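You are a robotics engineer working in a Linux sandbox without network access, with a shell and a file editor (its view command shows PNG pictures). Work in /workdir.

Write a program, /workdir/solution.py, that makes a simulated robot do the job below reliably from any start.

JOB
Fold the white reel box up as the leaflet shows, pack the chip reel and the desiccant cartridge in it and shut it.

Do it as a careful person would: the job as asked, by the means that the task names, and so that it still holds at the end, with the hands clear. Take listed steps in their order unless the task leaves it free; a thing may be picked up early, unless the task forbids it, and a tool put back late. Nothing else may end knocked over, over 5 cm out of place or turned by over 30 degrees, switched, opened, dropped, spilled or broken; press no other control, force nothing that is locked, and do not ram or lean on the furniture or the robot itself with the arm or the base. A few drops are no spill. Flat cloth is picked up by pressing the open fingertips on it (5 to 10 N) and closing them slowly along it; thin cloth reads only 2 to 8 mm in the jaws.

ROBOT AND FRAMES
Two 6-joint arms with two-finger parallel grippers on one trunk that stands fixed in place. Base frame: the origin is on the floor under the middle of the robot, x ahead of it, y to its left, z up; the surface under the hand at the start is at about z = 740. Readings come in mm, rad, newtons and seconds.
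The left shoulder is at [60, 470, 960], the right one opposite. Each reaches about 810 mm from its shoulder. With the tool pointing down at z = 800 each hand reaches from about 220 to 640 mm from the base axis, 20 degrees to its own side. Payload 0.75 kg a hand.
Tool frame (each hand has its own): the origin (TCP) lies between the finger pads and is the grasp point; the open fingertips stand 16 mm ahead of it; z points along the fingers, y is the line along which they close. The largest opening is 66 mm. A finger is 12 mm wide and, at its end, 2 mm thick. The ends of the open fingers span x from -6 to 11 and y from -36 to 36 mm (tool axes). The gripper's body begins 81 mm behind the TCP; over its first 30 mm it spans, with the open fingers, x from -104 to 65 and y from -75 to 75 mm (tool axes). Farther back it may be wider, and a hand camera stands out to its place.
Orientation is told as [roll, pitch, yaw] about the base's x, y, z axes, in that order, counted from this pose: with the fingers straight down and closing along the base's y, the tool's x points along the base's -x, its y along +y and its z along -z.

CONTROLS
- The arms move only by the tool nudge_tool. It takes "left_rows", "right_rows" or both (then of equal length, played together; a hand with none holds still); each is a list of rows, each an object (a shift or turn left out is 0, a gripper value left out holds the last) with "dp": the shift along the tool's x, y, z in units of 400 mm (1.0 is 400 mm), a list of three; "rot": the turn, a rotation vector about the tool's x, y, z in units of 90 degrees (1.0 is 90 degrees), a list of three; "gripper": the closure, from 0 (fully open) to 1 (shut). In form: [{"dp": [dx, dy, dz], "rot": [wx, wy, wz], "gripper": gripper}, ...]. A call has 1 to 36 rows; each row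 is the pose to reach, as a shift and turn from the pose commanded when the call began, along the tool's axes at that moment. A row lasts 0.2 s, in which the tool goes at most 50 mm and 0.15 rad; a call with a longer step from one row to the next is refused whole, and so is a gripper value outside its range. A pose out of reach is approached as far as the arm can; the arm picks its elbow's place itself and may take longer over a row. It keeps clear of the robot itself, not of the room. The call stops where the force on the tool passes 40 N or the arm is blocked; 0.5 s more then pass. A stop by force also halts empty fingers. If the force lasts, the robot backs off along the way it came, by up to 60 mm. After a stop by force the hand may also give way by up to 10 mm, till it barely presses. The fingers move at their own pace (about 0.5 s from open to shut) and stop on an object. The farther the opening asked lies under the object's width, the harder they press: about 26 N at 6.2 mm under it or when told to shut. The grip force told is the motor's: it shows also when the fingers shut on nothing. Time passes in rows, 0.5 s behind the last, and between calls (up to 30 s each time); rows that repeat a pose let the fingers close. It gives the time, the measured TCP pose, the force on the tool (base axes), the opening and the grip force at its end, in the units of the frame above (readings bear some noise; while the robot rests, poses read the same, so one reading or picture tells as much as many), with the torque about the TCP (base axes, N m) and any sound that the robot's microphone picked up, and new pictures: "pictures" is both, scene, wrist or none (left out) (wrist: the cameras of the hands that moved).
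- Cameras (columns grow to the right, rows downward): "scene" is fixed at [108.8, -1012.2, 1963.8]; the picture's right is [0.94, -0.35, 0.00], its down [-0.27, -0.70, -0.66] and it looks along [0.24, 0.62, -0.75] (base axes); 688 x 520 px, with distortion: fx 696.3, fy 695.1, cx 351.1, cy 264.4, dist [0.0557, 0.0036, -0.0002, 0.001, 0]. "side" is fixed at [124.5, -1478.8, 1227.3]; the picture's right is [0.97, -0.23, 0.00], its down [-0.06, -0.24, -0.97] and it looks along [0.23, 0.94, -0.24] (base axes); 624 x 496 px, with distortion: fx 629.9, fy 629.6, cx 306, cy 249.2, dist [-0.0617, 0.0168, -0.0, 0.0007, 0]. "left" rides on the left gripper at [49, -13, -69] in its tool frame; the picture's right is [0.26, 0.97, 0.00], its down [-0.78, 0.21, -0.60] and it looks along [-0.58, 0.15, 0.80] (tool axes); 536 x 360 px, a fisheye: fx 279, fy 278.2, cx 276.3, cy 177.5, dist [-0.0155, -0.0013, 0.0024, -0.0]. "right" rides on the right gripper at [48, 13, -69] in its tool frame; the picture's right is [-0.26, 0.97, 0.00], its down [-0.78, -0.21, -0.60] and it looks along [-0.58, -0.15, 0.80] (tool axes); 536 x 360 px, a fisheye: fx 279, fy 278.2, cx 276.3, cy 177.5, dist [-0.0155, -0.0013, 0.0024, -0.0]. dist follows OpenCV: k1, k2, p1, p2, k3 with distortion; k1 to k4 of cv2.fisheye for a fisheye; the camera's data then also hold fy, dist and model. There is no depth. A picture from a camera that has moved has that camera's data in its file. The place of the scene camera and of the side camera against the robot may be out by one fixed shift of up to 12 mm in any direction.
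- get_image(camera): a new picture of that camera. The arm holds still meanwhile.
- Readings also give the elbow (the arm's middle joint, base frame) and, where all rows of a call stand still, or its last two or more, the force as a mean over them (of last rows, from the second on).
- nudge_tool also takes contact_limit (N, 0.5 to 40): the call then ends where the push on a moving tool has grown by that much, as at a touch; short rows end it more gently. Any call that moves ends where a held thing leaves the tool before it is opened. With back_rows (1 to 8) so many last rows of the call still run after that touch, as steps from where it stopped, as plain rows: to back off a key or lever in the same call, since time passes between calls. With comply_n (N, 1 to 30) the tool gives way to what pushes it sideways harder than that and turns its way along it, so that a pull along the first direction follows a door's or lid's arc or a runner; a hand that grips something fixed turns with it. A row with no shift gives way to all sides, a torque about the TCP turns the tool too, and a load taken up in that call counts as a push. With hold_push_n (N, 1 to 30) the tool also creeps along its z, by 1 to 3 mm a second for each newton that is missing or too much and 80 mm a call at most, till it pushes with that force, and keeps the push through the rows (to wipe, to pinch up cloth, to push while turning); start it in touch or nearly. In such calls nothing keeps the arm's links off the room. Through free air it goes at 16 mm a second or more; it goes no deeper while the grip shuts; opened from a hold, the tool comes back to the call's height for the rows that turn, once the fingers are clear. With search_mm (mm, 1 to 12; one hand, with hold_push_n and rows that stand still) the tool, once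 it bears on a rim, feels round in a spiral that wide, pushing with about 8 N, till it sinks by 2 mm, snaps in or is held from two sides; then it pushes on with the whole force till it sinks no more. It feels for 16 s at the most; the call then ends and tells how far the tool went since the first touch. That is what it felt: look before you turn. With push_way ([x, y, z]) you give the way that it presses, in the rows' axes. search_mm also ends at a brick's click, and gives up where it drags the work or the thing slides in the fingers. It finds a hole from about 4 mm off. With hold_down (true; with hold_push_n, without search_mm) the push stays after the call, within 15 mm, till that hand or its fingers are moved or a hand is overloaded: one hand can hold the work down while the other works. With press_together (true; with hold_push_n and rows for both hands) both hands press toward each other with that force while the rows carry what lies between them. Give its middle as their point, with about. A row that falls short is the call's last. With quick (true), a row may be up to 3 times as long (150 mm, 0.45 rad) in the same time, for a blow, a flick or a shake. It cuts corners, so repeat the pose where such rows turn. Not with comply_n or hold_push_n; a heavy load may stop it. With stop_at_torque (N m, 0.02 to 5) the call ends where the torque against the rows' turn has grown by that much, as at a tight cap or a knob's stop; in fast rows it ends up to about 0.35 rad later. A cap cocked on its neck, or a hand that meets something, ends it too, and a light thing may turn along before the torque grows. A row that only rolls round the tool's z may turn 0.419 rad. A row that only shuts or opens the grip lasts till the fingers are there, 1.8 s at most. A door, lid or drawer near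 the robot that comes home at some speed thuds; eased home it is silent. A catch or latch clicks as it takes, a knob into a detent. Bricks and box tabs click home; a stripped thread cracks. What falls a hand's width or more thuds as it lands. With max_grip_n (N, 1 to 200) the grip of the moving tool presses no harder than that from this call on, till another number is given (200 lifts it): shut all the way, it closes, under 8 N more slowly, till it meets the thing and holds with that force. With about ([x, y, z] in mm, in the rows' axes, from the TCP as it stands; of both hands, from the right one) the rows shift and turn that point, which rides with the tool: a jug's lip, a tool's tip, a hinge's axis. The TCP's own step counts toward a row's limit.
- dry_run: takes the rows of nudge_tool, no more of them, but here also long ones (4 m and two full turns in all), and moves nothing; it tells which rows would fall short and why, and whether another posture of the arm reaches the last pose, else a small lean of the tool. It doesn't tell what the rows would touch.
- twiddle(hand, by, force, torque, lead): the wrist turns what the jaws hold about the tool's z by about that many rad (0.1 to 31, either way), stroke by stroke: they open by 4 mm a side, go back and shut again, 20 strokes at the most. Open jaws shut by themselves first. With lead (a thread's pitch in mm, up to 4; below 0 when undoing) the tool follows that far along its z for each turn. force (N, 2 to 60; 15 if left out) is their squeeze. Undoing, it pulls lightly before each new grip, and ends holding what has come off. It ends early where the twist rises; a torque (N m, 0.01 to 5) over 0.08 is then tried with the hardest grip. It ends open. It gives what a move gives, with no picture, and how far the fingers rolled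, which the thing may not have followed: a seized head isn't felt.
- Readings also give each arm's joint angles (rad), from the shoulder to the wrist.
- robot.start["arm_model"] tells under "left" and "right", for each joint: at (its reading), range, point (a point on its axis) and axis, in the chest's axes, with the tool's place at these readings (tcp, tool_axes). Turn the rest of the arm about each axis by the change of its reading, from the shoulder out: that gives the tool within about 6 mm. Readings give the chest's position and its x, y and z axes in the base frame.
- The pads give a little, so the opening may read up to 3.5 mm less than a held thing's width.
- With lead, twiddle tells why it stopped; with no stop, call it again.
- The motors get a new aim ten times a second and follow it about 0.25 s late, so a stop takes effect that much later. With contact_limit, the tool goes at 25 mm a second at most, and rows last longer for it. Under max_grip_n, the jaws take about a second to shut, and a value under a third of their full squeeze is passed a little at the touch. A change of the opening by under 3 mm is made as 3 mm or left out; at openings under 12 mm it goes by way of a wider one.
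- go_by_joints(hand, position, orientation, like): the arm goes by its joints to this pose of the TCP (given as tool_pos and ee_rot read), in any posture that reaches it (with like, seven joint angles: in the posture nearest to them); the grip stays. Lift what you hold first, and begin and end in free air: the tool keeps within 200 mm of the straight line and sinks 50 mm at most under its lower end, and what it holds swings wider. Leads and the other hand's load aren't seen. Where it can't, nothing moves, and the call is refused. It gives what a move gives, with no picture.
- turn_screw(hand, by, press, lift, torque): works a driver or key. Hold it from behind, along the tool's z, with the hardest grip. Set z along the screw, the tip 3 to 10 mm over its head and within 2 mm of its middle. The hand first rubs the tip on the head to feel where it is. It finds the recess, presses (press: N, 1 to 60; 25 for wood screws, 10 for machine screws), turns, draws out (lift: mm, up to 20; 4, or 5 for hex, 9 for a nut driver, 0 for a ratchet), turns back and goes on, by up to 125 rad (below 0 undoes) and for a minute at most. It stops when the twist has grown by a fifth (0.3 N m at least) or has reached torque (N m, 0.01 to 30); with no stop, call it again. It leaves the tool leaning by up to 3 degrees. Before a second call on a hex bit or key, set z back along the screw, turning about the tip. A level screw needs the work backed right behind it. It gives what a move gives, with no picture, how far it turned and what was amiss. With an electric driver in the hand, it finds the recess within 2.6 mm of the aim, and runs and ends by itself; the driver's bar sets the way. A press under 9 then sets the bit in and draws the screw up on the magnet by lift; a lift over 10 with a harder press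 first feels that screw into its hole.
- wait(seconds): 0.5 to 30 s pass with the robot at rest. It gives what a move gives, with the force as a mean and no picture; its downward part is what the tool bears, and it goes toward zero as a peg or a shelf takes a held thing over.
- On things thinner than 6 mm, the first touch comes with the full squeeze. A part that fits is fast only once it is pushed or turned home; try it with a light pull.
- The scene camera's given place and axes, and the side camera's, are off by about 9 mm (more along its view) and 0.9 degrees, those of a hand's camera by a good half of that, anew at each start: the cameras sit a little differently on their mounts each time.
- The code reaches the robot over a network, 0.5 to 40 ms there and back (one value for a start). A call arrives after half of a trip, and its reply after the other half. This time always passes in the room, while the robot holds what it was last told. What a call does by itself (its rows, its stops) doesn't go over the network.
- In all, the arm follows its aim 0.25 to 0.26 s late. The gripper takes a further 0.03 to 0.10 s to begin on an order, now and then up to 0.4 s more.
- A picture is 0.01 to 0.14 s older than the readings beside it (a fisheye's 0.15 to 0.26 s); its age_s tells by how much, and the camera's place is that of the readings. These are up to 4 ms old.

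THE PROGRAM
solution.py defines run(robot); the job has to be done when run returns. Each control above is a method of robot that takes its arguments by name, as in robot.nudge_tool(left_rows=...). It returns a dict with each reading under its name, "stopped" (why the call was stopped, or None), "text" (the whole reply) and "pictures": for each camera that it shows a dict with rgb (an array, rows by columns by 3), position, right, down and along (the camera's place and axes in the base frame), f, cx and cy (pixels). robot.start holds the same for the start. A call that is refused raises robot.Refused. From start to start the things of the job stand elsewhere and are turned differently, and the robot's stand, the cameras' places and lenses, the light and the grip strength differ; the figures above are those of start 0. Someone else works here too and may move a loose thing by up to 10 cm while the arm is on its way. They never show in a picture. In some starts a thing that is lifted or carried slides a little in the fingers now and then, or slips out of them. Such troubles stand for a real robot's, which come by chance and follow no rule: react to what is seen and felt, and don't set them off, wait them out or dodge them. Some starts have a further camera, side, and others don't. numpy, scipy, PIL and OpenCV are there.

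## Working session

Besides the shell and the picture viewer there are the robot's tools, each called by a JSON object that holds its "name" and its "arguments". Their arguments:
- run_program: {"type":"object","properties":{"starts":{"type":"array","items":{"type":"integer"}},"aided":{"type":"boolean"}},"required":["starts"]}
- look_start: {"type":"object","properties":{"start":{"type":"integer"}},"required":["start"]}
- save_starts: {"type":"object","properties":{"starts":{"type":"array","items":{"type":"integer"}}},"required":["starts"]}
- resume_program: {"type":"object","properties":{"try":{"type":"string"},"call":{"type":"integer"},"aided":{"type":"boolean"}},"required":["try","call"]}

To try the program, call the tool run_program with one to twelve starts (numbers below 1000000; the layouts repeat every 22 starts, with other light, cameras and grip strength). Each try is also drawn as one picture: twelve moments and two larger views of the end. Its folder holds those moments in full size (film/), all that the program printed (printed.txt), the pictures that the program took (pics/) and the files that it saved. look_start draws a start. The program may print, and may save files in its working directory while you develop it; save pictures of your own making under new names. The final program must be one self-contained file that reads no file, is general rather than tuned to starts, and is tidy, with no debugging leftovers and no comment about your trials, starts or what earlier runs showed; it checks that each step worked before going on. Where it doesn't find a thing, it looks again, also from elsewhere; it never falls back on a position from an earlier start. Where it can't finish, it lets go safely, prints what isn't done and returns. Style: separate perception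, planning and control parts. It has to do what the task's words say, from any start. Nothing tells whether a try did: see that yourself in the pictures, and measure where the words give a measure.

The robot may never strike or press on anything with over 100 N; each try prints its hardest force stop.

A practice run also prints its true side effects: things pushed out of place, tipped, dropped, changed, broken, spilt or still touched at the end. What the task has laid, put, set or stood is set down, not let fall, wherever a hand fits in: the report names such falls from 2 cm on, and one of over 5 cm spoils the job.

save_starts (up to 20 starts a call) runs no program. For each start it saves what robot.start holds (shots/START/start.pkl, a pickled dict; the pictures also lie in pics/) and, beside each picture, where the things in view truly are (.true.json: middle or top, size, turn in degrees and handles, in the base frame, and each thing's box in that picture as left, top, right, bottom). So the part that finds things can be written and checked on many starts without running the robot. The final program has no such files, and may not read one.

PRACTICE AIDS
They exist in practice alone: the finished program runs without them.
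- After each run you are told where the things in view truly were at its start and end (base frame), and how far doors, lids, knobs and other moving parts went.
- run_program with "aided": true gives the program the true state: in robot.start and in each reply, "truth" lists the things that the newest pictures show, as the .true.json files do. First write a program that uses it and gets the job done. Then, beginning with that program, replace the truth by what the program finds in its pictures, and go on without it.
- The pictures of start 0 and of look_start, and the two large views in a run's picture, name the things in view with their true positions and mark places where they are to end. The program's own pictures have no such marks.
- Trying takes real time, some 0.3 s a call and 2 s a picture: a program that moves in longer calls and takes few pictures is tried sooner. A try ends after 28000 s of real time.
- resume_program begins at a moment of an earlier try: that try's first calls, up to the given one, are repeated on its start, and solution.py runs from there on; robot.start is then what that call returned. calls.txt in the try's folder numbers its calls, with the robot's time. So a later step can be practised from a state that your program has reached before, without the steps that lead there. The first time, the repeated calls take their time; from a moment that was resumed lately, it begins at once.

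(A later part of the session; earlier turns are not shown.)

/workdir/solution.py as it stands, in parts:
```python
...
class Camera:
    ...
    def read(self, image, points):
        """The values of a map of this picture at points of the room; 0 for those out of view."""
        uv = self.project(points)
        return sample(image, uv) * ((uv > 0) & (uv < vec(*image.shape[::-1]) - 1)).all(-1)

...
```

View /tmp/ends.png

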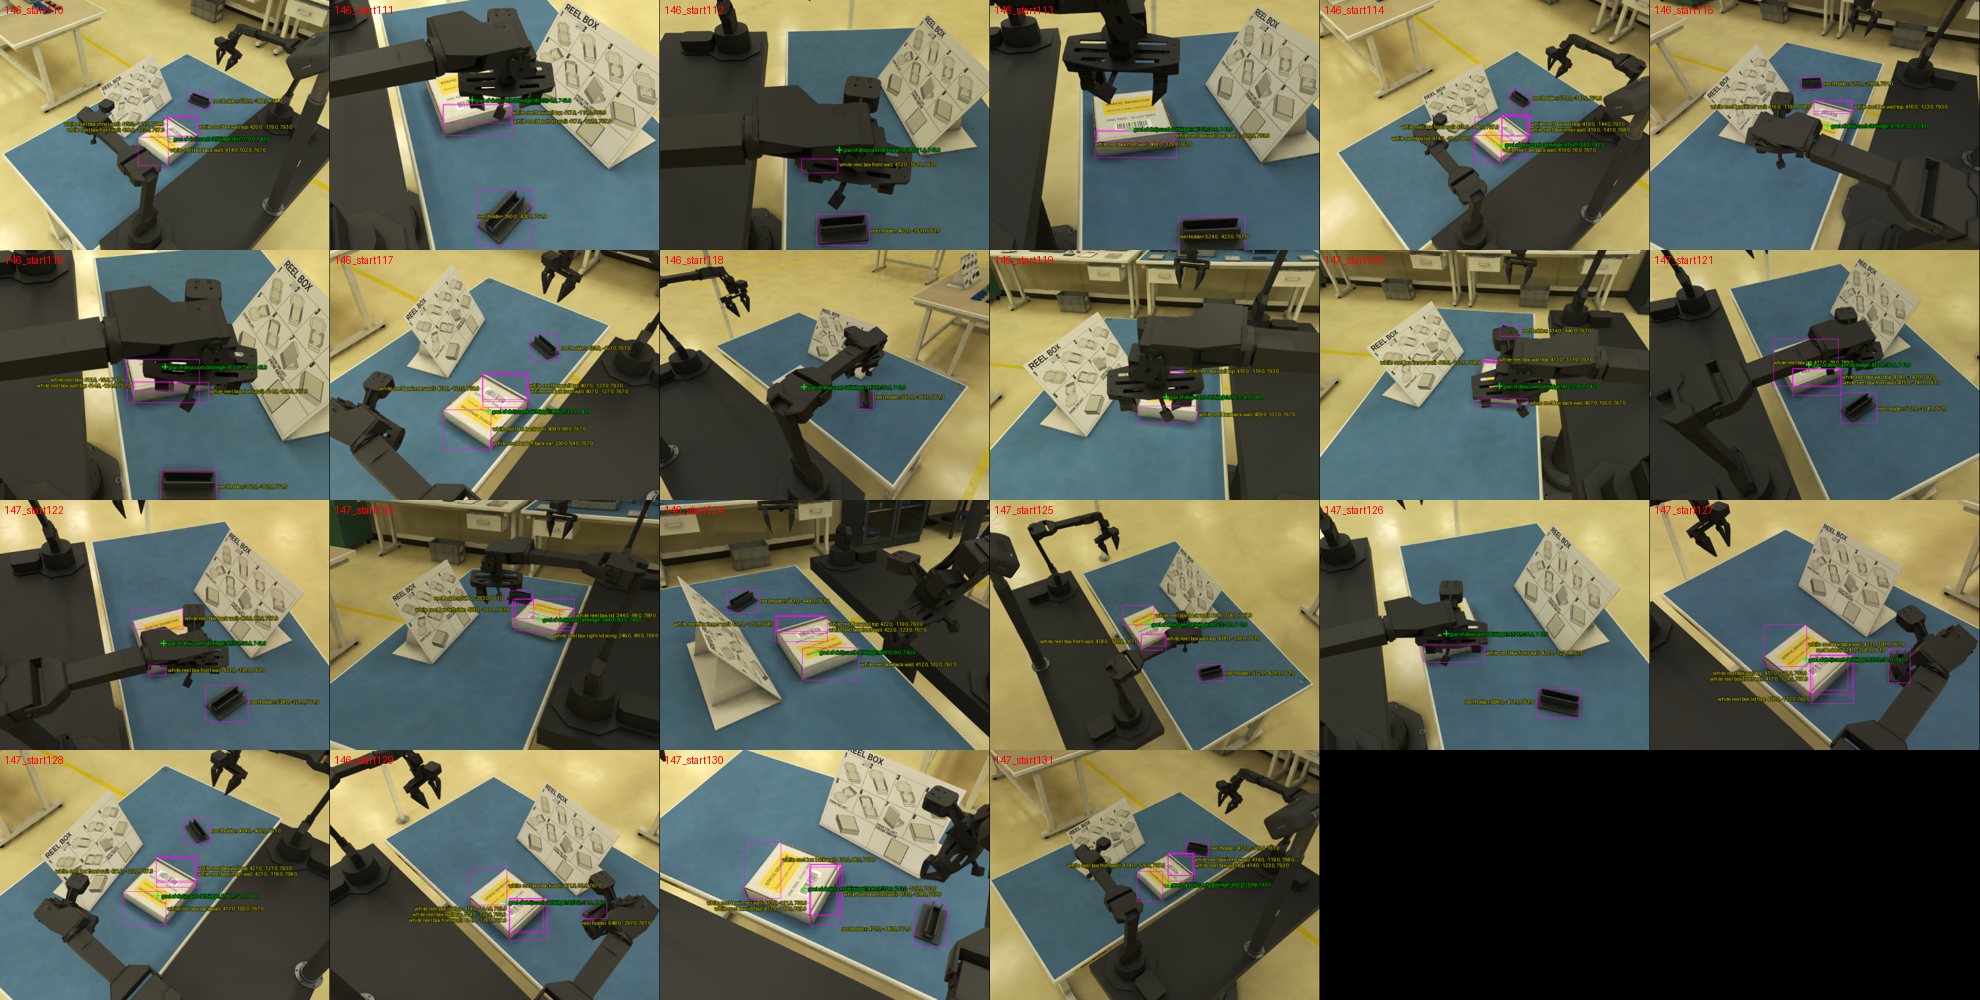

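View /workdir/runs/147_start123/film.png

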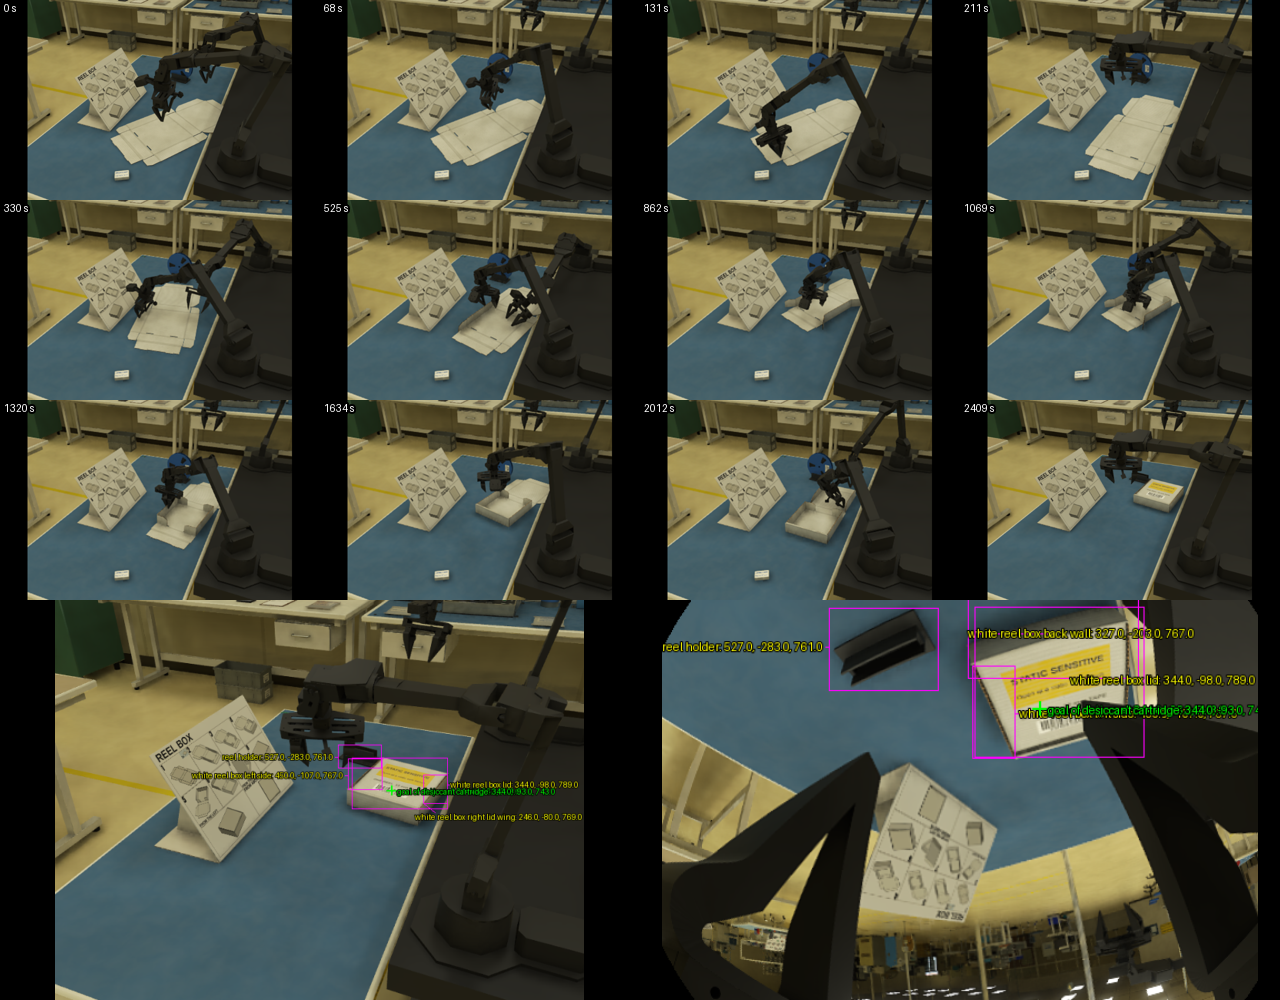

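```bash
cd /workdir && sed -n 1,40p solution.py; python3 -m pyflakes solution.py 2>&1 | head; grep -n "open(\|pickle\|imwrite\|\.save(\|np.load\|print(" solution.py; grep -n -i "start [0-9]\|trial\|earlier run\|tuned\|TODO" solution.py; python3 - <<'E'
import ast,re
s=open('solution.py').read(); t=ast.parse(s)
names=[n.name for n in ast.walk(t) if isinstance(n,(ast.FunctionDef,ast.ClassDef))]
for n in t.body:
    if isinstance(n,ast.Assign):
        names+=[x.id for tg in n.targets for x in ast.walk(tg) if isinstance(x,ast.Name)]
    if isinstance(n,(ast.Import,ast.ImportFrom)):
        names+=[(a.asname or a.name) for a in n.names]
print('unused:',[n for n in names if len(re.findall(r'\b'+re.escape(n)+r'\b',s))<2])
E
grep -L "^The box is folded" runs/14[67]_start*/printed.txt; grep -c . runs/14[67]_start*/printed.txt | grep -v ":1$"
```

```text
"""Fold the reel box, pack the chip reel and the desiccant cartridge, and shut it.

Lengths are in mm and forces in N; angles are in rad, except hinge angles and hand attitudes (degrees).
The box frame has its origin on the table under the middle of the base, u across the box and v toward the lid.
"""
import copy
import re
from contextlib import suppress
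from dataclasses import dataclass, field, replace
from functools import cache, partial
from itertools import islice, product

import cv2
import numpy as np
from scipy.spatial.transform import Rotation

# ======================================================================================================
# Geometry
# ======================================================================================================

TABLE = 740.
EX, EY, EZ = np.eye(3)
HAND_DOWN = np.diag([-1., 1., -1.])


class Failure(Exception):
    """A step could not be done."""


class Unreachable(Failure):
    """A pose is out of reach or too near to something."""


def vec(*values):
    return np.array(values, float)


def unit(v):
    v = np.asarray(v, float)
    return v / (np.linalg.norm(v, axis=-1, keepdims=True) + 1e-12)
python3.13: No module named pyflakes
2728:            print(f'{what}: {trouble}')
2853:            print(f'Stopped, since {trouble}. Not done: {", ".join(list(job.steps())[done:])}.')
2857:    print('The box is folded, packed and shut.')
720:            trials = mean + rng.standard_normal((1500, 8)) @ spread
721:            moved = uv + np.einsum('nik,tk->tni', motion, trials)
723:            merit = (sample(card, moved - step) - sample(card, moved + step)).sum(1) - (trials ** 2).sum(1)
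724:            best = trials[np.argsort(-merit)[:40]]
779:        trial = copy.deepcopy(self)
780:        trial.expect(outcome)
781:        x, P, fit = trial.fit(shot)
782:        if ((x - trial.x) ** 2 < 5 * np.diag(trial.P))[self.PLACE].all():
784:        trial.expect_place(*x[self.PLACE], 8, .03)
785:        return trial.fit(shot)
854:        trials = np.vstack([site, site + rng.standard_normal((400, 3)) @ scatter])
859:            tone, uv = blur(getattr(tones, shape.tone), width * .7), camera.project(placed(own, trials))
862:        best = trials[np.argsort((((trials - prior) / spread) ** 2).sum(1) / 200 - np.sum(steps, 0))[:25]]
908:        trial = copy.deepcopy(estimate)
909:        trial.expect_place(*site, 20, .08)
910:        fits = [trial.update(shot)
911:                for shot in sorted(shots, key=lambda shot: -len(Edges(trial.box(), trial.camera(shot)[0]).points))]
914:            best, most = trial, matched
unused: ['__post_init__', '__getitem__']
runs/146_start111/printed.txt:2
runs/146_start117/printed.txt:2
runs/146_start124/printed.txt:2
runs/146_start129/printed.txt:2
runs/147_start121/printed.txt:2
runs/147_start123/printed.txt:2
runs/147_start125/printed.txt:2
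runs/147_start130/printed.txt:4
```

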